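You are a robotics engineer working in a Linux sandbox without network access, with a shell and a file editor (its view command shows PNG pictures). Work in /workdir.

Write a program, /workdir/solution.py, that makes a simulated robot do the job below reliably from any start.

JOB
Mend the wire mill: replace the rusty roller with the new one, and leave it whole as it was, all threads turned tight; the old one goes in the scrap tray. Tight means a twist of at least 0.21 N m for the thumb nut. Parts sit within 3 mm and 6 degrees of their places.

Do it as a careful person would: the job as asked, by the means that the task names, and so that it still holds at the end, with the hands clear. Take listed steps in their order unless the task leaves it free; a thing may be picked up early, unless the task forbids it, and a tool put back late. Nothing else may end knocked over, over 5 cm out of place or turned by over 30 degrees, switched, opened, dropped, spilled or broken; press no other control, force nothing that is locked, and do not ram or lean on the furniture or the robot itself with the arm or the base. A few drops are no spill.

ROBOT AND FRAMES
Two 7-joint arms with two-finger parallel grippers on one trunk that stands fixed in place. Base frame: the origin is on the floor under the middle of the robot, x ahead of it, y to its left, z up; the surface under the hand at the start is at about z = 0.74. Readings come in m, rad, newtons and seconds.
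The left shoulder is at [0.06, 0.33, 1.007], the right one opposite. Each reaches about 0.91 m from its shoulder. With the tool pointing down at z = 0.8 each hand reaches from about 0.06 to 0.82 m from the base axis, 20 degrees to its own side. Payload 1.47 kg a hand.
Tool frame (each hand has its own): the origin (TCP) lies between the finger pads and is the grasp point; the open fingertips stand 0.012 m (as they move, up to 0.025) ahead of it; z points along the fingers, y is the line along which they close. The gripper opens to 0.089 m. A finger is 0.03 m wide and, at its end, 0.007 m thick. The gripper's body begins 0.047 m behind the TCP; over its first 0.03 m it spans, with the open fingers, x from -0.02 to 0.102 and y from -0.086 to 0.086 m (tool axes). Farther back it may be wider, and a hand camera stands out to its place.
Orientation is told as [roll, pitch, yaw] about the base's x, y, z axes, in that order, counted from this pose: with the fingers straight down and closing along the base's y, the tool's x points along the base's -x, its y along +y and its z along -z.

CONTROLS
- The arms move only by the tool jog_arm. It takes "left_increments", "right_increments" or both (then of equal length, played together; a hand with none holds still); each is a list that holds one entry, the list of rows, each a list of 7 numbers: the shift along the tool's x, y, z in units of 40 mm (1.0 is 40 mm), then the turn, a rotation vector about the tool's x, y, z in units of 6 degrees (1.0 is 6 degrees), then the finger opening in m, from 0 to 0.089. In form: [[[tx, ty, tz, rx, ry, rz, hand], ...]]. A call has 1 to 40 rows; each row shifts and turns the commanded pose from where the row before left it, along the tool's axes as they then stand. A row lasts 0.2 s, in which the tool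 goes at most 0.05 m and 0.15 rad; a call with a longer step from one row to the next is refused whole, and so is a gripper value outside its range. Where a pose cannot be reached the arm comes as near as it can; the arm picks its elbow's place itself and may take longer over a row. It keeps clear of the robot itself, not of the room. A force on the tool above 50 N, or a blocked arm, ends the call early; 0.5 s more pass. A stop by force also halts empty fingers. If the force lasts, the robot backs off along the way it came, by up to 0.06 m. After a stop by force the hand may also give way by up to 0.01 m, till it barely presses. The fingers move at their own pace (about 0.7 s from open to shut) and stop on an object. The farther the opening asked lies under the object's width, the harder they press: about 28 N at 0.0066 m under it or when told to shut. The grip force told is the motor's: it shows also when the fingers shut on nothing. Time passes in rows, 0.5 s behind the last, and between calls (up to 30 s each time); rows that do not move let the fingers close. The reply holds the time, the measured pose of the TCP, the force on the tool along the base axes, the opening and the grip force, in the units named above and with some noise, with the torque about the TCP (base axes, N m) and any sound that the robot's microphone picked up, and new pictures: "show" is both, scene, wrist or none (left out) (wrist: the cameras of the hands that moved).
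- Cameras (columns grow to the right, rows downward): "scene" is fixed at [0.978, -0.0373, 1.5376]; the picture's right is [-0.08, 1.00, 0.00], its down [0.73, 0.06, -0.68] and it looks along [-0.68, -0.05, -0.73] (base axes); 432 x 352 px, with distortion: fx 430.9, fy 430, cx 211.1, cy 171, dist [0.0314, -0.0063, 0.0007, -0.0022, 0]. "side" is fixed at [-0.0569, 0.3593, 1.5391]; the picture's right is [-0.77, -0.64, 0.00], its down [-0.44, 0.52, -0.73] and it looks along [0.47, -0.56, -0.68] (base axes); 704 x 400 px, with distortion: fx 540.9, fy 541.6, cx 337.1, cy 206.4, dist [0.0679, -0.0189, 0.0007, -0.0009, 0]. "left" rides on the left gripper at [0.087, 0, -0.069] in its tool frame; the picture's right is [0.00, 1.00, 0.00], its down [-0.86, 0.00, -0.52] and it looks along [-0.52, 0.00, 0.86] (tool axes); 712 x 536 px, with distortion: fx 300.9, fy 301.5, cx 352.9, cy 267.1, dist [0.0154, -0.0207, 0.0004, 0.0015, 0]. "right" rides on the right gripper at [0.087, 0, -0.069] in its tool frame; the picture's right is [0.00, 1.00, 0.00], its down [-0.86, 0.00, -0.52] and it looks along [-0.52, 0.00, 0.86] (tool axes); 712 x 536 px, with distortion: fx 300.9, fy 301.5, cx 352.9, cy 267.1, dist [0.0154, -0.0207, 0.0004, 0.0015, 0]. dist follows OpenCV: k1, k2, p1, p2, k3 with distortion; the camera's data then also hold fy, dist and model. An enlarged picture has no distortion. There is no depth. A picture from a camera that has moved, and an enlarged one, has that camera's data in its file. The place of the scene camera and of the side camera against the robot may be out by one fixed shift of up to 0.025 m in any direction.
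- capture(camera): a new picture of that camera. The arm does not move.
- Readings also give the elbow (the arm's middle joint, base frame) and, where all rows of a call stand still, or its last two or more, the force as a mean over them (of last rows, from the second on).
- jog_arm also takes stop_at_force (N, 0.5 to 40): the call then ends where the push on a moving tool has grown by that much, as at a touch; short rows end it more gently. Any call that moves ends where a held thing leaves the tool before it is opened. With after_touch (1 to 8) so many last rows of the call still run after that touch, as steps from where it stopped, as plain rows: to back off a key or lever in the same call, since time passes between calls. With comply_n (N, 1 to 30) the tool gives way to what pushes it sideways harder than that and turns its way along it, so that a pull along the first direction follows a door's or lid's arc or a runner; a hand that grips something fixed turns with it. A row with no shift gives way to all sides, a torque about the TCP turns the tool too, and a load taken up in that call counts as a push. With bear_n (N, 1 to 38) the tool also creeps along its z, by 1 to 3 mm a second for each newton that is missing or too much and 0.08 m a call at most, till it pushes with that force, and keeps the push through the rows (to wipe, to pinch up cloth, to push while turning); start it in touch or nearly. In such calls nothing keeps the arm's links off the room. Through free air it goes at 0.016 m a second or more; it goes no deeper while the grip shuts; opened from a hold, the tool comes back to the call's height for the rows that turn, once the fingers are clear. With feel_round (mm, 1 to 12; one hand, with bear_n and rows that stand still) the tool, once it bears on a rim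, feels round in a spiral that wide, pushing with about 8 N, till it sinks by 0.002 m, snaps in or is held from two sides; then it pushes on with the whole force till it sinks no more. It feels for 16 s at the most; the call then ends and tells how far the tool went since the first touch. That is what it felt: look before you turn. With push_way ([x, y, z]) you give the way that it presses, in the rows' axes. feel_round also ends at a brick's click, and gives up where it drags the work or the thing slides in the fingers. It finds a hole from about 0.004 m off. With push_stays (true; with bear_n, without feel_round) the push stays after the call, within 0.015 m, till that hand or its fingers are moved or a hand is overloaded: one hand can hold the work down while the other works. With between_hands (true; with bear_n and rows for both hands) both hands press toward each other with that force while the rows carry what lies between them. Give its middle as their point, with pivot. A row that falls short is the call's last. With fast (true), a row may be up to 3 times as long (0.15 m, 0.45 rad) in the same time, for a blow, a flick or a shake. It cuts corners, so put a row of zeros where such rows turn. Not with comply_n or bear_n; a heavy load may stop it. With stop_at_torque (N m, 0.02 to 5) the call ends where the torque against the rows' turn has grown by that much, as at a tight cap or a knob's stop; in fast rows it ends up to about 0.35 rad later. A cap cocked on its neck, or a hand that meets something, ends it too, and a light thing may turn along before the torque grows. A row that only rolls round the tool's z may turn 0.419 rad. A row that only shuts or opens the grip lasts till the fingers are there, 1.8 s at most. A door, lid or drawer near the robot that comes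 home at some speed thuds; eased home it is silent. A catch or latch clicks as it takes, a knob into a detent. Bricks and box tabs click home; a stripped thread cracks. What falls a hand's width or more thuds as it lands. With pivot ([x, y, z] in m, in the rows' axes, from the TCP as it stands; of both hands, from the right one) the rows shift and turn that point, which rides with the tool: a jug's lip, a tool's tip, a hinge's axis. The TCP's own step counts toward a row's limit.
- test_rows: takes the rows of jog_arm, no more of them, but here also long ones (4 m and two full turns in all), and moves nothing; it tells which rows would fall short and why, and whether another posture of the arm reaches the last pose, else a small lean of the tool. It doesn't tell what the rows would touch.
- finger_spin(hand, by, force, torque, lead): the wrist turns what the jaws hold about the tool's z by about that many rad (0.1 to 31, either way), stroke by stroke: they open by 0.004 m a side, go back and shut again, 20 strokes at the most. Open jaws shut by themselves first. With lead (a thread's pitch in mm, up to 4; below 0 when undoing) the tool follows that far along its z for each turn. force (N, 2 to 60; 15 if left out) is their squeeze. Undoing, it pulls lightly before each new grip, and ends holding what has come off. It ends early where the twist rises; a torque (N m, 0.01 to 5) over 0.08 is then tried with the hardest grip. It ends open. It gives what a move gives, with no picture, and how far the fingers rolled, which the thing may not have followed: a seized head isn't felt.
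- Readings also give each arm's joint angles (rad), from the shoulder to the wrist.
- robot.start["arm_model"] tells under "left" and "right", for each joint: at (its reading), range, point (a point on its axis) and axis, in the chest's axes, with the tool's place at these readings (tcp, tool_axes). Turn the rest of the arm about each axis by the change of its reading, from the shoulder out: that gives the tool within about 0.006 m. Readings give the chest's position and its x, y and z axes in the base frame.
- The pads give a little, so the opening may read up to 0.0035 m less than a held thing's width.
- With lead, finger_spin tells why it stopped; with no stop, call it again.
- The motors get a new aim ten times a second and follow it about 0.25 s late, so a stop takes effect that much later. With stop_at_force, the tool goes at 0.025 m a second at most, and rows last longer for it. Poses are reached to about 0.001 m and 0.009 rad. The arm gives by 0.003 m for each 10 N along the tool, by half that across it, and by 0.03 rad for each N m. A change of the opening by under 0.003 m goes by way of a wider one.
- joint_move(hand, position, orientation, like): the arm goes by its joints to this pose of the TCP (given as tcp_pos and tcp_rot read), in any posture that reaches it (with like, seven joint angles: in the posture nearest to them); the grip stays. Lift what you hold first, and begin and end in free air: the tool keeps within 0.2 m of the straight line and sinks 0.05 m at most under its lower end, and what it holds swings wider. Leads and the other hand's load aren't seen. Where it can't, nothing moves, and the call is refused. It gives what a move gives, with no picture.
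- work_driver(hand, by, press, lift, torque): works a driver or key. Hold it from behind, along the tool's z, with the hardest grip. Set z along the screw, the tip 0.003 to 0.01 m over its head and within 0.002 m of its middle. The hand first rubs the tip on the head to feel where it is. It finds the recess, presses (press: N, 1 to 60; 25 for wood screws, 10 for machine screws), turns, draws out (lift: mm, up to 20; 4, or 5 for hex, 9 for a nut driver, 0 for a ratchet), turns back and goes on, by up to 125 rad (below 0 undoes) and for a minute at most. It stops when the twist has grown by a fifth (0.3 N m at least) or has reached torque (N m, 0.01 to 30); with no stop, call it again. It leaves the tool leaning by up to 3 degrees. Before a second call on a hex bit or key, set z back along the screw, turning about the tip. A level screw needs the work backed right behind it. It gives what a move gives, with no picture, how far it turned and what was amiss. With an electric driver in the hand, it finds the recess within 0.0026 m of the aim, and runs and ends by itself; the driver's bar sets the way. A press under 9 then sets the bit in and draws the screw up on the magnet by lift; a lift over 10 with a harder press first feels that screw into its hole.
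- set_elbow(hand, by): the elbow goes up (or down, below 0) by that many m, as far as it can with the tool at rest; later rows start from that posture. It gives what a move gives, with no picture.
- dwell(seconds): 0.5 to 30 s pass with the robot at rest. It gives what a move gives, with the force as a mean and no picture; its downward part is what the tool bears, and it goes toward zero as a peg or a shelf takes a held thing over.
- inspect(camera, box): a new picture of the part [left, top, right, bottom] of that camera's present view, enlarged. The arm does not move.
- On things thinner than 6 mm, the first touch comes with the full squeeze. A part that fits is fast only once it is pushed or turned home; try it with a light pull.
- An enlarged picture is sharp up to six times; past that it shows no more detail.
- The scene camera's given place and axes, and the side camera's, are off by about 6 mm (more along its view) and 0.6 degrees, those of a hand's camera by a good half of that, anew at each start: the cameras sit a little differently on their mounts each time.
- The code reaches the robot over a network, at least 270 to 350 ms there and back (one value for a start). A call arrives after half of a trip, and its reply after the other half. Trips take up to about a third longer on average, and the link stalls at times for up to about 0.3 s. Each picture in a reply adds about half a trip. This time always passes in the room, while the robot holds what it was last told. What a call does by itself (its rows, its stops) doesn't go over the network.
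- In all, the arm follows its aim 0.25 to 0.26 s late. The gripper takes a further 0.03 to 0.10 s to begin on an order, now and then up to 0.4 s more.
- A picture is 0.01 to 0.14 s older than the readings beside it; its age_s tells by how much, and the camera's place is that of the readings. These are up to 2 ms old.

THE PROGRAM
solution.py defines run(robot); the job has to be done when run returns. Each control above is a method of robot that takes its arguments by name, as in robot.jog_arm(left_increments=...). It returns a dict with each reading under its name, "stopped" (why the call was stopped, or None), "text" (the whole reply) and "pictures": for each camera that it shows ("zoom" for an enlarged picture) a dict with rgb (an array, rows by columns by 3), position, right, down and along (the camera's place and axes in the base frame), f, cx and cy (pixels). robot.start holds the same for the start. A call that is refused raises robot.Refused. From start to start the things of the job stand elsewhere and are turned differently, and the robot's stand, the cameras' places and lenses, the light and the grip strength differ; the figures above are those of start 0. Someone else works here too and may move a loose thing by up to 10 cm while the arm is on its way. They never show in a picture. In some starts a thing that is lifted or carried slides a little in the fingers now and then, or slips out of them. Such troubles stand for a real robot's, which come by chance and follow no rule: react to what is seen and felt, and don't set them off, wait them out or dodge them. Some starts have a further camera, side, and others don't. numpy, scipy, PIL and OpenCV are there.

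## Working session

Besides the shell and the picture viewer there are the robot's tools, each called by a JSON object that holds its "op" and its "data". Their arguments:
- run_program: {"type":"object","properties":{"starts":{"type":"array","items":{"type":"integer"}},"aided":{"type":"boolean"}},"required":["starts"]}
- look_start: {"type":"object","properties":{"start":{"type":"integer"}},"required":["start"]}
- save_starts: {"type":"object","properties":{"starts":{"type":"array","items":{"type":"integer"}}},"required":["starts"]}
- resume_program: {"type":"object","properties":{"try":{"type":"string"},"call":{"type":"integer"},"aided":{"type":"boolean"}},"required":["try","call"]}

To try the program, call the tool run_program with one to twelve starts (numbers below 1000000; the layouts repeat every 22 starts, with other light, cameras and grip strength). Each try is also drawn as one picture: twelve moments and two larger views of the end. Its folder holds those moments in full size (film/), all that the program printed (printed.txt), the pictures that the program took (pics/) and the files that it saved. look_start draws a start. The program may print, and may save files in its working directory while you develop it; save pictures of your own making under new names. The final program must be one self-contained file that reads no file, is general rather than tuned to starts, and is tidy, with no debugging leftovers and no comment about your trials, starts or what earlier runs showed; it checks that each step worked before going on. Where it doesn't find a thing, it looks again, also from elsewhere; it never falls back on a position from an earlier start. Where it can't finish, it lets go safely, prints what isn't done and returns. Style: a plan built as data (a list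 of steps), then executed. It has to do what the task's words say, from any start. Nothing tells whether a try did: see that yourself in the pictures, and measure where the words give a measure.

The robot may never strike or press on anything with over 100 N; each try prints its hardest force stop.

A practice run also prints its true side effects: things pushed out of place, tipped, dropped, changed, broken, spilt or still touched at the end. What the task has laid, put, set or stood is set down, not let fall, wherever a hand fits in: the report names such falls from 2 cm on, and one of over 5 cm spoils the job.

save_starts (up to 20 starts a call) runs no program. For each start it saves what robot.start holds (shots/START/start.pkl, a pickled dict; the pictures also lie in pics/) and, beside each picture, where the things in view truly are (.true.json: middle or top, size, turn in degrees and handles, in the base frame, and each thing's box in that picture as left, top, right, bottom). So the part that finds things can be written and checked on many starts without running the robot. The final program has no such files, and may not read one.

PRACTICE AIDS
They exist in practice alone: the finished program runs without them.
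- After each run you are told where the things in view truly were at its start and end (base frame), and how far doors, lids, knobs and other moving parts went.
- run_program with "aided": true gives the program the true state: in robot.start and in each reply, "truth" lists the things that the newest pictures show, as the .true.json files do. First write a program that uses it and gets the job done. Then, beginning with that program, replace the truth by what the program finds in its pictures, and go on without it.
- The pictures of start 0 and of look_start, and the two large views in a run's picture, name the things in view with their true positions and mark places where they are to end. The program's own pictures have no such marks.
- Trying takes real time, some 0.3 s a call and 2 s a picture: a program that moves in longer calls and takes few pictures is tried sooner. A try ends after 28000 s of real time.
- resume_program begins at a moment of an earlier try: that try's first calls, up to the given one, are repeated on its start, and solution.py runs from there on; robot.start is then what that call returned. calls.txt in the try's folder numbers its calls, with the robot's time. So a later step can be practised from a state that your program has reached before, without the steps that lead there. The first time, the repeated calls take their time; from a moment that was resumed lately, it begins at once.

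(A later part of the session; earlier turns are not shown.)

```bash
cd /workdir && cat src/e_job.py | sed -n 1,380p
```

```text
# ------------------------------------------------------------------ taking and leaving parts

GRIP_HEIGHT = 16.5 * MM                 # of the tool over a part's origin
SHALLOW_GRIP = 20 * MM                  # leaves more room to turn a part over
HOVER = 0.075
STEEPEST = 58 * DEG                     # slant of the hand
RAMP = 0.2                              # slope of the fingers' way from which one is under the part
WORK_AREA = np.array([0.32, 0.245])     # along and across the mill, from its middle
PITCHES = [tilt(pitch=angle * DEG) for angle in (0, -15, 15, -32, 32, -45, 45, 56)]
ROOMS = [(12, 17), (7, 17), (6, 10), (2, 10), (2, 6)]   # mm round the hand; mm between fingers and part

# A way to take a part. The grip is the tool's pose in the part's frame, and the width is that of
# the part between the fingers. A direct way leads straight to the part's goal.
Way = namedtuple("Way", "cost arm grip width direct opening")


def bite(shape, grip):
    """How far a grip has a part's core inside the edges of the finger pads."""
    x, _, z = apply(inv(grip), shape.core).T
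    return np.minimum(FINGER_TIP - z, 15 * MM - np.abs(x)).max()


def eased_up(tool, height):
    """A tool pose raised by a height, but no nearer to either finger's side."""
    across = tool[:3, 1]
    up = np.array([0, 0, 1]) - across * across[2]
    return pose(up * height / up[2]) @ tool


def grips(part, place):
    """Yields the cost, the grip and the width for each way to put the fingers round a part."""
    shape = part.shape
    pitches, shifts = (PITCHES[:1], [0]) if part.mounted else (PITCHES, shape.shifts)
    heights = [GRIP_HEIGHT] + [SHALLOW_GRIP] * int(lean(place) > 20 * DEG)
    for span in shape.spans @ place[:3, :3].T:
        width = round(norm(span), 3)
        if abs(span[2]) > width * (0.1 if part.mounted else 0.55):
            continue
        level = pose(place[:3, 3], np.arctan2(-span[0], span[1])) @ tilt(np.arcsin(span[2] / width))
        along = (level if shape is NUT else place)[:3, 0]
        for pitch, shift, height in product(pitches, shifts, heights):
            tool = pose(along * shift) @ level @ pitch @ pose((0, 0, height)) @ DOWN
            lift = max(TABLE_HEIGHT + MM - apply(tool, hand_hull(width + 0.01))[:, 2].min(), 0)
            grip, slant = inv(place) @ eased_up(tool, lift), lean(tool @ DOWN)
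            depth, body = bite(shape, grip), apply(inv(grip), shape.skin)
            if slant < STEEPEST and depth > 3 * MM and (body[:, 2].min() > -0.04 or all(
                    solid.distance(body).min() > 3 * MM for solid in [*PALM, CAMERA])):
                yield 50 * abs(shift) + 3 * slant + 150 * max(8 * MM - depth, 0), grip, width


def releases(shape, grip, width, steepest=STEEPEST):
    """The lies in which a hand with this grip can set a part on the table, as (lean, up) pairs.

    A part that falls the last bit must not do so onto a finger, or it rolls down it.
    """
    ups = shape.ups @ grip[:3, :3]
    fall = ((apply(inv(grip), shape.hull) @ ups.T).min(axis=0)
            - (hand_hull(round(width, 3)) @ ups.T).min(axis=0))
    possible = (-ups[:, 2] > np.cos(steepest)) & (fall < np.where(abs(ups[:, 1]) > RAMP, 0, 7 * MM))
    costs = shape.leans + 0.1 * ups[:, 2] + 20 * np.maximum(fall, 0)
    return [(shape.leans[k], shape.ups[k]) for k in np.argsort(costs) if possible[k]]


class Handling(Bench):
    """Picking parts up wherever they lie, and putting them down on the table."""

    def misgiving(self, tool):
        """What it costs to go for a pose again, or for one like it, that has not worked out."""
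        return sum(4 * np.exp(-distance(tool, other) / 0.02) for other in self.failed)

    def nearest_goal(self, arm, grip, goals, terrain):
        """The cost and the pose of the goal that suits an upright hand with this grip best."""
        found = [(np.inf, None)]
        for goal in goals:
            tool = goal @ grip
            if (-tool[2, 2] > np.cos(10 * DEG) and arm.strain(tool) <= 1
                    and terrain.headroom(tool, hand_skin(AJAR), 4 * MM) > -MM):
                found.append((arm.strain(tool) + 3 * lean(tool @ DOWN), goal))
        return min(found, key=lambda option: option[0])

    def prospects(self, part, place, goals, arms):
        """The ways to take a part that lies like this, the best first, not minding what is near.

        Next best to a direct way is one that can lay the part down more nearly the right way up.
        """
        found, terrain = [], self.terrain(part)
        for cost, grip, width in grips(part, place):
            lies = releases(part.shape, grip, width, STEEPEST - 3 * DEG)
            detour = 4 + 8 * (lies[0][0] if lies else TURN)
            for arm in [self.fitter] if part.mounted else self.arms:
                onward, _ = self.nearest_goal(arm, grip, goals * (arm in arms), terrain)
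                total = cost + min(onward, detour) + (arm is not self.busy)
                found.append(Way(total, arm, grip, width, onward < detour, None))
        return sorted(found, key=lambda way: way.cost)

    def fitted(self, way, part, place):
        """A way with its opening and its full cost, or None if the hand cannot get there."""
        tool, terrain = place @ way.grip, self.terrain(part)
        strain = way.arm.strain(tool)
        for crowding, (margin, room) in enumerate(ROOMS if strain <= 1 else []):
            opening = round(way.width + room * MM, 3)
            lift = max(0, *(MM - terrain.headroom(tool @ pose((0, 0, -back)), hand_skin(opening),
                                                  margin * MM) for back in (0, 0.025, 0.05, HOVER)))
            grip = inv(place) @ eased_up(tool, lift)
            if lift < 6 * MM and bite(part.shape, grip) > 3 * MM:
                cost = way.cost + strain + 0.5 * crowding + 100 * lift + self.misgiving(tool)
                return way._replace(cost=cost, grip=grip, opening=opening)
        return None

    def choose(self, part, ways):
        """The best way to take a part where it is, or None. The hand prefers to stay put."""
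        choice = None
        for way in ways:
            if choice and way.cost - 1 > choice.cost:
                break
            way = self.fitted(way, part, part.pose)
            if way:
                way = way._replace(cost=way.cost - self.is_before(way.arm, part, way.grip))
                choice = way if not choice or way.cost < choice.cost else choice
        return choice

    def fetch(self, part, goals, arms):
        """Gets a part into one of these hands so that it can be brought to one of the goals.

        If need be, the part is first turned the right way up, or laid somewhere else.
        """
        for _ in range(8):
            way = self.take(part, goals, arms)
            if way.direct:
                return way.arm
            self.park(way.arm, goals, arms)
        raise Trouble(f"the {part.name} does not come to lie well")

    def take(self, part, goals=(), arms=()):
        """Picks a part up, once it has been seen from close by. Returns the way that it did."""
        seen = False
        for _ in range(12):
            way = self.choose(part, self.prospects(part, part.pose, list(goals), arms))
            note("way", part.name, way and (way.arm.side, "cost %.2f" % way.cost, way.direct, way.opening, describe(part.pose @ way.grip @ DOWN)))  #DEV
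            if way is None:
                self.make_room(part)
                seen = False
                continue
            self.failed.append(part.pose @ way.grip)
            if seen and self.is_before(way.arm, part, way.grip):
                self.pick(way, part)
                self.failed.pop()
                return way
            doubts = len(self.mistaken)
            seen = self.approach(way.arm, part, way.grip, way.opening)
            if len(self.mistaken) == doubts:
                self.failed.pop()
        raise Trouble(f"the {part.name} is not to be caught")

    def before(self, arm, part, grip):
        return arm.behind(part.pose @ grip, 0.1 if part.mounted else HOVER)

    def is_before(self, arm, part, grip):
        return arm is self.busy and arm.miss(self.before(arm, part, grip)) < 12 * MM

    def approach(self, arm, part, grip, opening):
        """Holds the open hand before a part and looks. Tells whether it was seen from there."""
        before = self.before(arm, part, grip)
        starts = [arm.behind(before, back) for back in (0, 0.03, 0.06, 0.09)]
        self.travel(arm, next((start for start in starts if self.terrain().headroom(
            start, arm.skin(), 6 * MM) > 0), before))
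        arm.grip(opening)
        arm.settle(before, 10 * MM)
        if part.mounted:
            self.check_seat(part, self.look(arm))
            return True
        seen = self.follow_up(part, self.look(arm))
        if part.mounted:
            raise Trouble(f"the {part.name} is back in its seat")
        return seen

    def reach_in(self, arm, part, tool):
        """Brings the hand from before a pose to it. Tells whether nothing was in the way."""
        arm.settle(arm.behind(tool, min(norm(arm.tool[:3, 3] - tool[:3, 3]), HOVER)), 1.5 * MM)
        return not arm.feel(tool, 5)

    def pick(self, way, part):
        arm, tool = way.arm, part.pose @ way.grip
        arm.grip(way.opening)
        if not self.reach_in(arm, part, tool):
            arm.follow([arm.behind(arm.tool, 0.04)], 0.015)
            raise Trouble(f"the fingers met something on their way to the {part.name}")
        arm.settle(tool, 0.7 * MM)
        arm.grip(min(SHUT, round(way.width - 0.01, 3)))
        if not arm.holds_something():
            raise Trouble(f"the fingers missed the {part.name}")
        arm.load, arm.hold = part, inv(arm.tool) @ part.pose
        arm.hold[1, 3] = 0
        part.mounted = False
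        if not self.lift_out(arm):
            raise Trouble(f"the {part.name} is stuck")

    def make_room(self, part):
        """Lays aside a loose part that crowds this one; if there is none, drags this one away."""
        for other in self.standing(part):
            if (other in self.parts and not other.mounted and apart(other.pose, self.tray.pose) > 0.04
                    and self.gap(part, part.pose, [other]) < 0.02
                    and self.choose(other, self.prospects(other, other.pose, [], ()))):
                return self.park(self.take(other).arm)
        return self.drag(part)

    def drags(self, part):
        """Yields the cost, the arm, the tool's pose and the shift for ways to drag a part."""
        terrain, skin = self.terrain(part), apply(part.pose, part.shape.skin)
        middle = part.pose[:2, 3]
        top = (*middle, skin[norm(skin[:, :2] - middle, axis=1) < 16 * MM, 2].max())
        shifts = []
        for shift in ring(0.05, 0, 16):
            path = np.concatenate([skin + shift * share for share in (0.2, 0.4, 0.7, 1)])
            rubbing = np.mean(terrain.heights(path) > path[:, 2] + 2 * MM)
            crowding = np.mean([terrain.heights(skin + shift, margin) > TABLE_HEIGHT + MM
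                                for margin in (0.006, 0.018, 0.03)])
            shifts.append((20 * rubbing + 2 * crowding + 20 * self.outside(skin + shift, 0.03).max(), shift))
        shifts.sort(key=lambda option: option[0])

        def fits(tool):
            return arm.strain(tool) <= 1 and terrain.headroom(tool, hand_skin(0), 2 * MM) > 0

        for arm, (yaw, roll, pitch) in product(
                self.arms, grid(range(0, 360, 15), (0, -5, 5, -12, 12, -25, 25), (0, 20, 40)) * DEG):
            tool = (pose(top, heading(self.mill.pose) + yaw) @ tilt(roll) @ tilt(pitch=pitch)
                    @ pose((-14 * MM * (pitch > 0), 0, FINGER_TIP)) @ DOWN)
            if fits(tool) and fits(tool @ pose((0, 0, -HOVER / 2))):
                effort = arm.strain(tool) + pitch + 2 * abs(roll) + self.misgiving(tool)
                yield from islice(((cost + effort, arm, tool, shift) for cost, shift in shifts[:5]
                                   if fits(pose(shift / 2) @ tool) and fits(pose(shift) @ tool)), 1)

    def drag(self, part):
        """Presses the shut fingertips on a part that they cannot grip, and draws it into the open."""
        _, arm, tool, shift = min(self.drags(part), key=lambda option: option[0], default=[None] * 4)
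        if arm is None:
            raise Trouble(f"no hand can get at the {part.name}")
        note("drag", part.name, arm.side, "cost %.2f" % _, describe(tool @ DOWN), shift)  #DEV
        before = part.pose
        self.failed.append(tool)
        if (not self.approach(arm, part, inv(before) @ tool, OPEN)
                or norm(part.pose[:3, 3] - before[:3, 3]) > 6 * MM):
            self.failed.pop()
            return
        tool = pose(part.pose[:3, 3] - before[:3, 3]) @ tool
        arm.grip(0.0)
        if self.reach_in(arm, part, raised(tool, 8 * MM)) and arm.feel(raised(tool, -8 * MM), 3, 2 * MM):
            arm.follow([raised(arm.tool, -(3 if part.shape is NUT else 5) * MM)])
            for _ in range(4):
                rest = (tool - arm.tool)[:3, 3] * (1, 1, 0) + shift
                if not arm.follow([pose(rest) @ arm.tool], 5 * MM, stop_at_force=15):
                    break
                arm.follow([raised(arm.tool, 2.5 * MM)])
            part.pose = pose((arm.tool - tool)[:3, 3] * (1, 1, 0)) @ part.pose
        part.fell_at = part.pose[:2, 3]
        arm.follow([arm.behind(arm.tool, height) for height in (0.01, HOVER)], 0.025)
        arm.grip(OPEN)
        self.follow_up(part, self.look(arm))

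    def depth(self, part, place):
        """How far a part must rise from a place till it is clear of all round it."""
        return 3 * MM - self.terrain(part).headroom(place, part.shape.skin, 4 * MM)

    def lift_out(self, arm):
        """Lifts the held part gently out of whatever it is in. Tells whether it came free."""
        start, depth = arm.tool, self.depth(arm.load, arm.tool @ arm.hold)
        for _ in range(3 * (depth > 5 * MM)):
            left = start[2, 3] + depth - arm.tool[2, 3]
            if not arm.feel(arm.above(arm.tool, left + 2 * MM), 16):
                break
        return arm.tool[2, 3] > start[2, 3] + depth - 6 * MM

    def check_hold(self, arm):
        """Measures how the part lies in the hand. Returns the view, and whether it was clear."""
        view, part = self.look(arm), arm.load
        if part.shape is NUT:
            close, loose = spread(2, 2, 1.5, 2, 2), spread(7, 7, 5, 12, 12)
        else:
            close, loose = (turned(leeway, arm.hold) for leeway in (
                spread(3, 1, 2, 4, 3, 1.5), spread(12, 1, 8, 12, 14, 2)))
        found = Sighting(0, arm.tool @ arm.hold)
        for leeway in (close, loose, close):
            sighting = self.sight(part, view, found.pose, leeway)
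            if sighting.score > found.score + 0.02:
                found = sighting
        if found.score > FOUND:
            arm.hold = inv(arm.tool) @ found.pose
        note("hold", part.name, "%.2f" % found.score, untwist(arm.hold @ DOWN) / np.repeat([MM, DEG], 3))  #DEV
        return view, found.score > FOUND

    def lower(self, arm, goal):
        """Sets the held part down at a pose. Tells whether it met the surface there."""
        tool = goal @ inv(arm.hold)
        for height, step in ((10 * MM, 5 * MM), (-9 * MM, 2 * MM)):
            touched = arm.feel(raised(tool, height), 4, step)
            if touched:
                break
        note("lowered", touched, describe(arm.tool @ arm.hold), "%.1f" % ((arm.tool[2, 3] - tool[2, 3]) / MM))  #DEV
        if touched and arm.tool[2, 3] - tool[2, 3] < 8 * MM:
            return True
        arm.follow([arm.above(arm.tool, 0.03)], 0.015)
        return False

    def let_go(self, arm):
        """Opens the fingers and draws the hand back, the lower finger first going aside."""
        if arm.load and not arm.load.mounted:
            arm.load.pose = arm.load.shape.plain(arm.tool @ arm.hold)
        arm.load = arm.hold = None
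        across = arm.tool[:3, 1]
        if lean(arm.tool @ DOWN) > 12 * DEG and abs(across[2]) < RAMP:
            arm.follow([raised(arm.tool, 1.5 * MM)])
        arm.grip(arm.clear)
        if abs(across[2]) > RAMP:
            arm.follow([pose(across * across[2] * (-18, -18, 5) * MM) @ arm.tool], 4 * MM)
        arm.follow([arm.behind(arm.tool, height) for height in (0.01, 0.02, 0.03, HOVER)], 0.025)
        arm.grip(max(arm.opening, AJAR - MM))

    def outside(self, points, margin=0.0):
        """How far points are beyond the part of the table that is known to be there."""
        local = np.abs(apply(inv(self.mill.pose), points)[:, :2])
        return np.maximum((local - WORK_AREA).max(axis=1) + margin, 0)

    def free_spots(self, arm, up):
        """Yields poses on bare table where this hand can leave its part, the best first."""
        part, terrain, held = arm.load, self.terrain(), arm.tool @ arm.hold
        lie = part.shape.resting(righted(pose(-held[:3, 3]) @ held, up))
        centres = apply(self.mill.pose, grid(*[np.arange(-end, end, 0.015) for end in WORK_AREA], 0))
        other = next(other for other in self.arms if other is not arm)
        shared = norm(centres[:, :2] - other.shoulder[:2], axis=1) < 0.78
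        outline = apply(lie, part.shape.skin[::len(part.shape.skin) // 30]) * (1, 1, 0)
        near_leaflet = 0 if self.leaflet.pose is None else ramp(
            apply(inv(self.leaflet.pose), centres)[:, 1], -0.25, -0.1)
        spots = []
        for turn in np.arange(-180, 180, 15) * DEG:
            points = (centres[:, None] + apply(pose(yaw=turn), outline)).reshape(-1, 3)
            edge, rough, *heights = [values.reshape(len(centres), -1) for values in (
                self.outside(points, 0.06), self.roughness(points),
                *(terrain.heights(points, margin) for margin in (0.018, 0.03, 0.04)))]
            crowding = (np.max(heights, axis=2) > TABLE_HEIGHT + MM).sum(axis=0)
            costs = (norm(centres[:, :2] - held[:2, 3], axis=1) + 0.04 * abs(turn) + 0.15 * shared
                     + 0.4 * rough.mean(axis=1) + 0.1 * crowding ** 2 + 2 * edge.max(axis=1)
                     + 0.08 * near_leaflet)
            spots += [(costs[k], *centres[k, :2], turn)
                      for k in np.flatnonzero((crowding < 3) & (edge.max(axis=1) < 0.06))]
        for _, x, y, turn in sorted(spots):
            spot = pose((x, y, 0), turn) @ lie
            tool = spot @ inv(arm.hold)
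            if (arm.strain(tool) < 0.88 and self.misgiving(tool) < 0.2
                    and terrain.headroom(tool, hand_skin(arm.clear), 0.015) > -8 * MM):
                yield spot

    def best_spot(self, arm, goals, arms):
        """A free spot for the held part, from which it can be taken on towards its goals."""
        part, grip = arm.load, inv(arm.hold)
        for up in [up for _, up in releases(part.shape, grip, arm.width)[:4]] + [-grip[:3, 2]]:
            spots = self.free_spots(arm, up)
            first = next(spots, None)
            if first is None:
                continue
            after = inv(first) @ part.shape.lying(first)
            ways = self.prospects(part, first @ after, goals, arms) if goals else []
            ways = [way for way in ways[:8] if way.cost < ways[0].cost + 2]
            for spot in chain([first], spots) if ways else ():
                if any(way.arm.strain(spot @ after @ way.grip) < 0.95
                       and self.fitted(way, part, spot @ after) for way in ways):
                    return spot
            return first
        raise Trouble(f"there is no free spot for the {part.name}")

    def park(self, arm, goals=(), arms=()):
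        """Puts the held part down on the table, as nearly the right way up as the hand can."""
        part = arm.load
        if part.fell_at is not None:
            self.check_hold(arm)
        for _ in range(4):
            spot = self.best_spot(arm, goals, arms)
            note("spot", part.name, describe(inv(self.mill.pose) @ spot), describe(spot @ inv(arm.hold) @ DOWN))  #DEV
            self.failed.append(spot @ inv(arm.hold))
```

```bash
cd /workdir && cat src/e_job.py | sed -n 381,745p
```

```text
            self.travel(arm, arm.above(spot @ inv(arm.hold), 0.04))
            _, clear = self.check_hold(arm)
            arm.settle(arm.above(spot @ inv(arm.hold), 0.035), 3 * MM)
            if self.lower(arm, spot):
                self.failed.pop()
                self.let_go(arm)
                part.pose = part.shape.lying(part.pose)
                part.fell_at = None if clear and lean(part.shape.plain(spot)) < DEG else spot[:2, 3]
                self.follow_up(part, self.look(arm))
                return
        raise Trouble(f"the {part.name} does not come down on the table")

    def check_seat(self, part, view):
        """Makes sure by a view that a part sits in its seat; if not, it counts as fallen."""
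        seat = self.seat(part)
        score, found = best([self.sight(part, view, spun(seat, turn), spread(3, 3, 3, 2, 2, 2))
                             for turn in (0, np.pi)])
        if score < 0.5 or norm(found[:3, 3] - seat[:3, 3]) > 3 * MM or self.is_reversed(part, found):
            part.lose(seat)
            raise Trouble(f"the {part.name} is not seen in its seat")

    def free_hand(self):
        """Puts down what a hand still holds, or notes that it has lost it."""
        arm = self.busy
        if arm and arm.load:
            part, place = arm.load, arm.tool @ arm.hold
            if arm.holds_something() and self.lift_out(arm):
                self.park(arm)
                part.fell_at = part.pose[:2, 3]
            else:
                self.let_go(arm)
                part.lose(place)
        elif arm and arm.opening <= SHUT:
            self.let_go(arm)

    def get_ready(self):
        """Frees the hand, and looks for any part that has gone astray."""
        self.mistaken = []
        self.free_hand()
        for part in self.parts:
            if part.pose is None and part.fell_at is not None:
                self.find(part, [], part.fell_at, 0.3)


# ------------------------------------------------------------------ the job's steps

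SNUG, TIGHT = 0.15, (0.33, 0.3, 0.27)   # N m; the lower twists are for fingers that slip
NUDGES = np.r_[np.zeros((2, 3)), ring(1.2 * MM, 0, 6), ring(2.4 * MM, 0, 8)]


class Job(Handling):
    """The steps of the repair. Each starts from what is known, so it can be run again."""

    def survey(self):
        """Finds the mill, picks the arm that will work on it, then finds the other things."""
        mill = self.mill
        for arm in self.arms:
            arm.swing(arm.rest())
        self.find(mill, self.views, np.array([0.55, 0.0]), 0.6)
        for part in self.mounted():
            part.pose = self.seat(part)
        studs = [self.seat(part) for part in self.parts if part.shape is NUT]
        self.fitter = min(self.arms, key=lambda arm: max(arm.polar(stud)[0] for stud in studs))
        arm, centre = self.fitter, mill.pose[:2, 3]
        for wind in np.array([60, 140, 220, 300]) * DEG:
            self.travel(arm, arm.lookout(centre, SURVEY_HEIGHT, wind))
            self.views.insert(0, self.look(arm))
        mill.pose = max((mill.pose, spun(mill.pose, np.pi)), key=lambda guess: sum(
            self.sight(mill, view, guess, spread(12, 12, 5, yaw=3)).score for view in self.views[:4]))
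        self.calibrate(self.views)
        self.find_leaflet(self.views)
        for thing in (self.tray, self.things["new roller"]):
            self.find(thing, self.views, centre, 0.4)

    # -- out of the mill and into it

    def take_out(self, name):
        """Lifts a part out of the mill and lays it on the table."""
        part = self.things[name]
        for _ in range(4):
            if not part.mounted and self.gap(part, part.pose) > 0.015:
                return
            self.park(self.take(part).arm)
        raise Trouble(f"the {name} does not come to lie clear of the other things")

    def scrap(self, name):
        """Lays a part in the scrap tray."""
        part = self.things[name]

        def places():
            return [part.shape.resting(self.tray.pose @ turn @ tilt(roll * DEG), TABLE_HEIGHT + 4 * MM)
                    for turn in self.tray.shape.symmetries for roll in range(0, 360, 15)]

        if part.fell_at is not None and apart(part.pose, self.tray.pose) < 0.04:
            if not self.choose(part, self.prospects(part, part.pose, [], ())):
                return self.check_scrapped(part, next(self.lookouts(part.pose[:2, 3])))
        arm = self.fetch(part, places(), self.arms)
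        for _ in range(4):
            _, place = self.nearest_goal(arm, inv(arm.hold), places(), self.terrain())
            if place is None:
                raise Trouble("this hand cannot get into the scrap tray")
            self.travel(arm, arm.above(place @ inv(arm.hold), 0.05))
            view, _ = self.check_hold(arm)
            before = self.tray.pose
            if not self.follow_up(self.tray, view):
                continue
            place = self.tray.pose @ inv(before) @ place
            self.travel(arm, arm.above(place @ inv(arm.hold), 0.04))
            if self.lower(arm, place):
                self.let_go(arm)
                part.fell_at = None
                return self.check_scrapped(part, self.look(arm))
        raise Trouble(f"the {name} does not go into the scrap tray")

    def check_scrapped(self, part, view):
        found = best([self.sight(part, view, part.pose @ tilt(roll * DEG),
                                 turned(spread(8, 10, 3, 8, 3, 6), spun(part.pose, -heading(part.pose))))
                      for roll in (0, -20, 20, -40, 40)])
        tray = self.sight(self.tray, view, self.tray.pose, spread(6, 6, 1, yaw=4))
        if min(found.score, tray.score) < 0.5:
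            part.lose(part.pose)
            raise Trouble(f"the {part.name} is not seen in the scrap tray")

    def fetch_for_seat(self, part):
        """Gets a part into the fitter's hand, ready to go into its seat."""
        seat = self.seat(part)
        seats = [seat @ turn for turn in part.shape.symmetries]
        arm = self.fetch(part, seats, [self.fitter])
        _, nearest = self.nearest_goal(arm, inv(arm.hold), seats, self.terrain())
        if nearest is not None:
            arm.hold = arm.hold @ inv(nearest) @ seat
        return arm

    def line_up(self, arm, nudge):
        """Holds a part just over its seat, off by a nudge. Returns the tool's pose at the seat."""
        part = arm.load
        _, seen = self.check_hold(arm)
        if not seen or lean(arm.hold @ DOWN) > 12 * DEG:
            raise Trouble(f"the {part.name} does not lie well in the hand")
        seat = self.seat(part) @ pose(nudge)
        if part.shape is NUT:
            seat = pose(seat[:3, 3], heading(arm.tool @ arm.hold))
        tool, depth = seat @ inv(arm.hold), self.depth(part, self.seat(part))
        arm.settle(arm.above(tool, depth + 4 * MM), 0.9 * MM)
        arm.settle(arm.above(tool, depth))
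        return tool

    def slide_in(self, arm, tool):
        """Lowers the hand till something holds it. Tells whether the part is in its seat then."""
        entered = arm.tool[2, 3] - 9 * MM
        for _ in range(8):
            before = arm.tool[2, 3]
            force, aim = (5, entered - 2 * MM) if before > entered else (12, tool[2, 3] - 4 * MM)
            arm.feel(raised(arm.tool, aim - before), force, 2.5 * MM)
            if arm.tool[2, 3] < tool[2, 3] + 1.5 * MM or arm.tool[2, 3] > before - 0.7 * MM:
                break
        note("put in", untwist(inv(tool) @ arm.tool) / np.repeat([MM, DEG], 3))  #DEV
        return arm.tool[2, 3] < tool[2, 3] + 2.5 * MM

    def put_in(self, name):
        """Lowers a roller or the bridge into its seat."""
        part = self.things[name]
        if part.mounted:
            return self.look_at_seat(part)
        arm, seat = self.fetch_for_seat(part), self.seat(part)
        self.travel(arm, arm.above(seat @ inv(arm.hold), self.depth(part, seat) + 0.012))
        for nudge in NUDGES:
            if self.slide_in(arm, self.line_up(arm, nudge)):
                part.mounted, part.pose, part.fell_at = True, seat, None
                self.let_go(arm)
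                return self.look_at_seat(part)
            if not self.lift_out(arm):
                break
        raise Trouble(f"the {name} does not go into its seat")

    def look_at_seat(self, part):
        arm, wind = self.fitter, np.clip(self.fitter.polar(self.fitter.tool)[3], 1, TURN - 1)
        self.travel(arm, arm.lookout(part.pose[:2, 3], max(part.pose[2, 3] + 0.09, 0.93), wind))
        self.check_seat(part, self.look(arm))

    # -- threads

    def on_nut(self, nut):
        """The tool's pose, at its present yaw, for a nut on its stud."""
        height = GRIP_HEIGHT + np.clip(nut.height, 0, THREAD_LENGTH)
        return pose(self.seat(nut)[:3, 3] + [0, 0, height], heading(self.fitter.tool @ DOWN)) @ DOWN

    def over_stud(self, nut, way, height):
        """The tool's pose over a nut's seat, wound back for a turn this way."""
        place = self.fitter.polar(raised(self.seat(nut), GRIP_HEIGHT + height))[:3]
        return self.fitter.drawn_in(self.fitter.unpolar(*place, np.pi + way * 110 * DEG))

    def go_to_nut(self, nut, way):
        """Brings the open fingers round a nut on its stud."""
        arm = self.fitter
        self.travel(arm, self.over_stud(nut, way, 0.045))
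        arm.grip(OPEN)
        arm.settle(self.over_stud(nut, way, 0.025), 1.2 * MM)
        if arm.feel(self.on_nut(nut), 5):
            raise Trouble(f"the fingers met something on their way to the {nut.name}")

    def regrip(self, nut, way, room):
        """Takes a fresh grip on a nut, with room to turn it so far this way."""
        arm = self.fitter
        arm.roll(-way * min(arm.roll_room(-way), max(room - arm.roll_room(way), 0)), AJAR)
        arm.settle(self.on_nut(nut), 0.9 * MM)
        arm.grip(SHUT)
        if not arm.holds_something():
            nut.lose(nut.pose)
            raise Trouble(f"the fingers missed the {nut.name}")

    def stroke(self, nut, way, longest=TURN, **stop):
        """Turns a nut as far as the wrist goes. Tells whether a stop ended the turn."""
        arm = self.fitter
        self.regrip(nut, way, longest)
        angle = way * min(arm.roll_room(way), longest)
        # A nut that comes off must not be pressed back, or it catches in its thread again.
        advance = angle / TURN * THREAD_PITCH - (way < 0) * 0.5 * MM
        turned, stopped = arm.roll(angle, SHUT, advance, **stop)
        nut.height -= turned / TURN * THREAD_PITCH
        note("stroke", nut.name, "turned %.2f height %.2f" % (turned, nut.height / MM), stopped)  #DEV
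        return stopped

    def comes_off(self):
        """Pulls lightly at the nut in the hand."""
        arm = self.fitter
        start = arm.tool
        stopped = arm.follow([raised(start, 5.5 * MM)], 2 * MM, stop_at_force=5)
        return not stopped and arm.tool[2, 3] > start[2, 3] + 3 * MM

    def unscrew(self, name):
        """Turns a nut off its stud and lays it on the table."""
        nut, arm = self.things[name], self.fitter
        if not nut.mounted:
            return self.take_out(name)
        self.go_to_nut(nut, -1)
        for _ in range(16):
            if nut.height > THREAD_LENGTH + 1.5 * MM:
                self.stroke(nut, 1, 2.5)
                nut.height = THREAD_LENGTH - 2 * MM
            self.stroke(nut, -1)
            hold = inv(arm.tool) @ raised(self.seat(nut), min(nut.height, THREAD_LENGTH))
            if nut.height > THREAD_LENGTH - 2.5 * MM and self.comes_off():
                nut.mounted, arm.load, arm.hold = False, nut, hold
                return self.park(arm)
        raise Trouble(f"the {name} does not come off")

    def start_thread(self, nut):
        """Sets a nut on its stud and turns it till the thread holds it."""
        arm = self.fetch_for_seat(nut)
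        for nudge in NUDGES:
            self.travel(arm, self.over_stud(nut, 1, 0.028))
            tool = self.line_up(arm, nudge)
            if not arm.feel(raised(tool, THREAD_LENGTH - 5 * MM), 3, 1.5 * MM):
                continue
            note("on stud", untwist(inv(tool) @ arm.tool) / np.repeat([MM, DEG], 3))  #DEV
            axis, angles = pose((arm.tool @ arm.hold)[:3, 3]), np.arange(1, 27) * 0.13
            arm.follow([axis @ pose((0, 0, -angle / TURN * THREAD_PITCH), -angle) @ inv(axis)
                        @ arm.tool for angle in angles])
            if not self.comes_off():
                nut.mounted, nut.pose, nut.fell_at = True, self.seat(nut), None
                nut.height = THREAD_LENGTH - angles[-1] / TURN * THREAD_PITCH
                arm.load = arm.hold = None
                return
        raise Trouble(f"the {nut.name} does not take to its thread")

    def screw_on(self, name):
        """Runs a nut down its stud till it bears on the bridge."""
        nut = self.things[name]
        if nut.mounted:
            self.go_to_nut(nut, 1)
        else:
            self.start_thread(nut)
        for _ in range(12):
            if self.stroke(nut, 1, stop_at_torque=SNUG) and nut.height < 1.5 * MM:
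                break
        nut.height = 0
        self.let_go(self.fitter)
        self.look_at_seat(nut)

    def tighten(self, name):
        """Turns a nut that is down, bit by bit, till it bears well over the twist asked for."""
        nut, arm = self.things[name], self.fitter
        if not nut.mounted or nut.height > 1.5 * MM:
            self.screw_on(name)
        self.go_to_nut(nut, 1)
        for wanted in TIGHT:
            self.regrip(nut, 1, 2.5)
            twists = [0.0]
            while len(twists) < 22 and np.mean(twists[-2:]) < wanted:
                arm.roll(0.16 if twists[-1] < wanted - 0.12 else 0.07, SHUT, rate=0.08)
                twists.append(arm.torque)
            note("twists", twists)  #DEV
            if np.mean(twists[-2:]) >= wanted:
                self.let_go(arm)
                self.look_at_seat(nut)
                return print(f"The {name} bears {np.mean(twists[-2:]):.2f} N m.")
        raise Trouble(f"the {name} does not get tight")

    def withdraw(self):
        """Leaves both hands empty and clear of everything."""
        arm = self.busy or self.arms[0]
        if arm.load and arm.holds_something():
            arm.feel(raised(arm.tool, TABLE_HEIGHT - arm.tool[2, 3]), 5)
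        if arm.opening <= SHUT:
            self.let_go(arm)
        self.travel(arm, arm.rest())


# ------------------------------------------------------------------ the plan

PLAN = [
    ("find the mill, the scrap tray and the new roller", Job.survey, ()),
    ("unscrew the crank-side nut", Job.unscrew, ("crank-side nut",)),
    ("unscrew the other nut", Job.unscrew, ("other nut",)),
    ("lift off the bridge", Job.take_out, ("bridge",)),
    ("take out the grooved roller", Job.take_out, ("grooved roller",)),
    ("lay the rusty roller in the scrap tray", Job.scrap, ("rusty roller",)),
    ("put in the new roller", Job.put_in, ("new roller",)),
    ("put back the grooved roller", Job.put_in, ("grooved roller",)),
    ("put back the bridge", Job.put_in, ("bridge",)),
    ("screw on the crank-side nut", Job.screw_on, ("crank-side nut",)),
    ("screw on the other nut", Job.screw_on, ("other nut",)),
    ("tighten the other nut", Job.tighten, ("other nut",)),
    ("tighten the crank-side nut", Job.tighten, ("crank-side nut",)),
]
ATTEMPTS = 8                            # at one step
SEARCHES = 2                            # all round, for a thing that is missing


def attempt(robot, what, *actions):
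    """Runs actions. If they do not work, prints why and returns that trouble."""
    note("=====", what)  #DEV
    try:
        for action in actions:
            action()
    except (Trouble, robot.Refused) as trouble:
        print(f"Could not {what}: {trouble}.")
        note("TROUBLE", what, trouble)  #DEV
        return trouble
    return None


def carry_out(robot, job, what, action):
    """Tries a step till it has worked. Tells whether it has."""
    job.failed, searches = [], 0
    for _ in range(ATTEMPTS):
        trouble = attempt(robot, what, job.get_ready, action)
        searches += isinstance(trouble, Missing)
        if trouble is None or searches == SEARCHES:
            break
    return trouble is None


def run(robot):
    job = Job(robot)
    note_job(job)  #DEV
    for number, (what, step, arguments) in enumerate(PLAN):
        if not carry_out(robot, job, what, partial(step, job, *arguments)):
            attempt(robot, "put down what is in the hand", job.free_hand)
            print("Not done:", "; ".join(what for what, _, _ in PLAN[number:]) + ".")
            break
    else:
        print("The mill is mended.")
    attempt(robot, "withdraw the hand", job.withdraw)
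```

```bash
cd /workdir && cat src/c_arm.py; cat build.py
```

```text
# ------------------------------------------------------------------ arms

DOWN = np.diag([-1.0, 1.0, -1.0, 1.0])
ARM_LENGTH = 0.6483                     # from the shoulder to the wrist
HAND_LENGTH, WRIST_OFFSET = 0.247, 0.076
ROLL_RANGE = 2.6                        # of the last joint, either way
OPEN, AJAR, SHUT = 0.048, 0.041, 0.02   # the fingers, for all but the thinnest grips


def between(start, end, step):
    """Poses from one to another, at most a step and a row's turn apart."""
    change = untwist(inv(start) @ end)
    count = math.ceil(max(norm(change[:3]) / step, norm(change[3:]) / 0.14, 1))
    turns = [twist([0, 0, 0, *change[3:] * k / count]) for k in range(1, count + 1)]
    return [start @ pose(change[:3] * k / count) @ turn for k, turn in enumerate(turns, 1)]


class Arm:
    """One arm with its camera. Its wind is the hand's yaw, counted from the way the arm points."""

    def __init__(self, robot, side):
        self.robot, self.side = robot, side
        start, model = robot.start, robot.start["arm_model"][side]
        self.shoulder = start["chest position"] + np.array(model["point"][0]) @ start["chest axes"]
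        self.pan_sign = np.sign(model["axis"][0][2])
        self.roll_sign = np.sign(np.dot(model["axis"][6], model["tool_axes"][2]))
        self.read(start)
        self.opening = min(self.width, 0.089)
        self.mount = np.zeros(6)
        self.load = self.hold = None    # the thing in the hand, and its pose in the tool frame
        self.first_view = View(start["pictures"][side], self.mount, self.body())
        self.camera_to_tool = inv(self.first_view.reported) @ self.tool

    def read(self, reply):
        self.tool = np.eye(4)
        self.tool[:3, :3] = Rotation.from_euler("xyz", reply[self.side + "_tcp_rot"]).as_matrix()
        self.tool[:3, 3] = reply[self.side + "_tcp_pos"]
        self.tool = self.tool @ DOWN
        self.width = reply[self.side + "_gripper_width"]
        self.torque = reply[self.side + "_ft_torque"][2]
        self.joints = reply[self.side + "_joint angles"]
        self.last_joint = self.joints[6] * self.roll_sign

    def body(self):
        return self.tool, gripper(round(self.width / MM))

    def skin(self):
        """Points on the hand and its load, in the tool frame."""
        if self.load:
            return np.r_[hand_skin(self.clear), apply(self.hold, self.load.shape.skin)]
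        return hand_skin(max(self.opening, OPEN))

    @property
    def clear(self):
        """The opening that frees what the fingers hold."""
        return round(self.opening + AJAR - SHUT, 3)

    def look(self):
        picture = self.robot.capture(camera=self.side)["pictures"][self.side]
        view = View(picture, self.mount, None)
        self.tool = view.reported @ self.camera_to_tool
        view.hand = self.body()
        return view

    def holds_something(self):
        return self.width > self.opening + 4 * MM

    # -- reach

    def polar(self, tool):
        """Radius, bearing, height and wind of a tool pose."""
        x, y = tool[:2, 3] - self.shoulder[:2]
        bearing = math.atan2(y, x)
        wind = (heading(tool @ DOWN) - bearing) % TURN
        return np.array([math.hypot(x, y), bearing, tool[2, 3], wind])

    def unpolar(self, radius, bearing, height, wind, *slant):
        place = self.shoulder[:2] + radius * np.array([np.cos(bearing), np.sin(bearing)])
        level = pose((*place, height), bearing + wind)
        return (level @ twist([0, 0, 0, *slant]) if slant else level) @ DOWN

    def wrist(self, tool):
        """Where the wrist is for a tool pose, as seen from the shoulder."""
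        axis = tool[:3, 2]
        behind = tool[:3, 3] - HAND_LENGTH * axis - self.shoulder
        across = behind - (behind @ axis) * axis
        return behind - WRIST_OFFSET * across / norm(across)

    def headway(self, tool):
        """How much higher than a pose the hand can get."""
        x, y, z = self.wrist(tool)
        return math.sqrt(max(ARM_LENGTH ** 2 - x * x - y * y, 0)) - z

    def strain(self, tool):
        """How awkward a pose is for this arm; over 1 it is out of reach."""
        wrist = self.wrist(tool)
        if norm(wrist) > ARM_LENGTH - MM:
            return np.inf
        _, bearing, _, wind = self.polar(tool)
        inward = -bearing * np.sign(self.shoulder[1])
        return max(abs(wind - np.pi) / (135 * DEG - 0.7 * lean(tool @ DOWN)), inward / (80 * DEG),
                   0.15 / norm(wrist[:2]), (norm(wrist) - 0.45) / 0.22)

    def above(self, tool, height):
        """A pose raised by a height, or by as much as the arm can."""
        return raised(tool, np.clip(self.headway(tool), 0, height))

    def behind(self, tool, distance):
        """A pose drawn back along the fingers by a distance, or by as much as the arm can."""
        wrist, back = self.wrist(tool), -tool[:3, 2]
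        room = math.sqrt(max((wrist @ back) ** 2 + ARM_LENGTH ** 2 - wrist @ wrist, 0)) - wrist @ back
        return tool @ pose((0, 0, -np.clip(room, 0, distance)))

    def drawn_in(self, tool):
        """A pose moved level towards the shoulder, if that is what it takes to reach it."""
        x, y, z = self.wrist(tool)
        share = math.sqrt(max((ARM_LENGTH - MM) ** 2 - z * z, 0) / (x * x + y * y))
        return pose(min(share - 1, 0) * np.array([x, y, 0])) @ tool

    def lookout(self, place, height, wind):
        """The upright pose at this height that is nearest to a place."""
        radius, bearing = self.polar(pose((*place, 0)))[:2]
        rise = height + HAND_LENGTH - self.shoulder[2]
        farthest = np.sqrt(ARM_LENGTH ** 2 - rise ** 2) + WRIST_OFFSET - 0.02
        return self.unpolar(np.clip(radius, 0.28, farthest), bearing, height, wind)

    def rest(self):
        return self.unpolar(0.3, 25 * DEG * np.sign(self.shoulder[1]), 1.1, np.pi)

    def routes(self, goal):
        """Yields rows of poses that lead to a goal. They differ in where the hand turns."""
        start, end = [np.r_[self.polar(tool), untwist(spun(tool, -heading(tool @ DOWN)) @ DOWN)[3:]]
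                      for tool in (self.tool, goal)]
        start[3] += TURN * round((np.pi - self.last_joint - start[3]) / TURN)
        inner = np.r_[0.4, (start[1:3] + end[1:3]) / 2]
        turn_at = [[np.r_[place[:3], start[3:]], np.r_[place[:3], end[3:]]]
                   for place in (start, end, inner)]
        for corners in [[start, end]] + [[start, *turn, end] for turn in turn_at]:
            points = [start]
            for a, b in zip(corners, corners[1:]):
                change = b - a
                length = np.hypot(change[0], change[1] * max(a[0], b[0]))
                angle = np.hypot(change[1] + change[3], norm(change[4:]))
                count = math.ceil(max(length / 0.025, angle / 0.13, np.abs(change).max()))
                points += list(np.linspace(a, b, count + 1)[1:])
            yield [self.unpolar(*point) for point in points]

    # -- moves

    def swing(self, goal):
        """Goes to an upright pose by the joints, and ends with the elbow squarely over the arm."""
        _, bearing, _, wind = self.polar(goal)
        like = [bearing * self.pan_sign, 0, 0, self.joints[3], 0, self.joints[5],
                (np.pi - wind) * self.roll_sign]
        orientation = Rotation.from_matrix((goal @ DOWN)[:3, :3]).as_euler("xyz")
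        reply = self.robot.joint_move(hand=self.side, position=goal[:3, 3].tolist(),
                                      orientation=orientation.tolist(), like=[*map(float, like)])
        self.read(reply)
        note_reply(self, reply, [], "swing")  #DEV

    def jog(self, steps, opening=None, **stop):
        """Sets the fingers, then makes the steps. Tells whether the stop asked for ended them."""
        if opening is not None and opening != self.opening:
            self.opening, steps = opening, [np.zeros(6), *steps]
        if not len(steps):
            return False
        units = np.repeat([0.04, 6 * DEG], 3)
        rows = [[*map(float, step / units), float(self.opening)] for step in steps]
        reply = self.robot.jog_arm(**{self.side + "_increments": [rows]}, **stop)
        self.read(reply)
        note_reply(self, reply, rows, stop)  #DEV
        if self.load and not self.holds_something():
            raise Trouble(f"the {self.load.name} slipped out of the {self.side} hand")
        if reply["stopped"] and not (stop and "asked" in reply["stopped"]):
            raise Trouble(f"the {self.side} arm was stopped: {reply['stopped']}")
        return bool(reply["stopped"])

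    def grip(self, opening):
        self.jog([], opening)

    def follow(self, poses, step=0.035, **stop):
        """Goes through the poses. Tells whether the stop asked for ended the move."""
        poses = poses[:1] + [p for a, b in zip(poses, poses[1:]) for p in between(a, b, step)]
        while poses:
            poses = between(self.tool, poses[0], step) + poses[1:]
            leg, poses = [self.tool] + poses[:40], poses[40:]
            if self.jog([untwist(inv(a) @ b) for a, b in zip(leg, leg[1:])], **stop):
                return True
            if self.miss(leg[-1]) > 15 * MM:
                raise Trouble(f"the {self.side} arm fell short of its aim")
        return False

    def miss(self, goal):
        return distance(goal, self.tool)

    def settle(self, goal, within=0.5 * MM):
        """Goes to a pose in free air, and corrects what the joints' play leaves over."""
        for _ in range(4):
            if self.miss(goal) > within:
                self.follow([goal], 0.02)
        note("settle", untwist(inv(goal) @ self.tool) / np.repeat([MM, DEG], 3))  #DEV

    def feel(self, goal, force, step=5 * MM):
        """Moves slowly to a pose. Tells whether something held the hand back on the way."""
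        return self.follow([goal], step, stop_at_force=force) or self.miss(goal) > 3 * MM

    def roll_room(self, way):
        """How far the hand can still roll clockwise (way 1) or anticlockwise (-1)."""
        return ROLL_RANGE - way * self.last_joint

    def roll(self, angle, opening, advance=0.0, rate=0.41, **stop):
        """Rolls the hand clockwise. Returns the angle made and whether the stop ended it."""
        before, count = self.last_joint, math.ceil(abs(angle) / rate + 1e-9)
        steps = [np.array([0, 0, advance, 0, 0, angle]) / count] * count
        stopped = self.jog(steps, opening, **stop)
        return self.last_joint - before, stopped
import sys,glob
s=''.join(open(f).read() for f in sorted(glob.glob('/workdir/src/[a-z]_*.py')))
if 'final' in sys.argv: s=''.join(l for l in s.splitlines(True) if not l.rstrip().endswith('#DEV'))
else: s+=open('/workdir/dev/hooks.py').read()+''.join(open(f).read() for f in sys.argv[1:])
open('/workdir/solution.py','w').write(s); compile(s,'solution.py','exec'); print(len(s.splitlines()),'lines')
```

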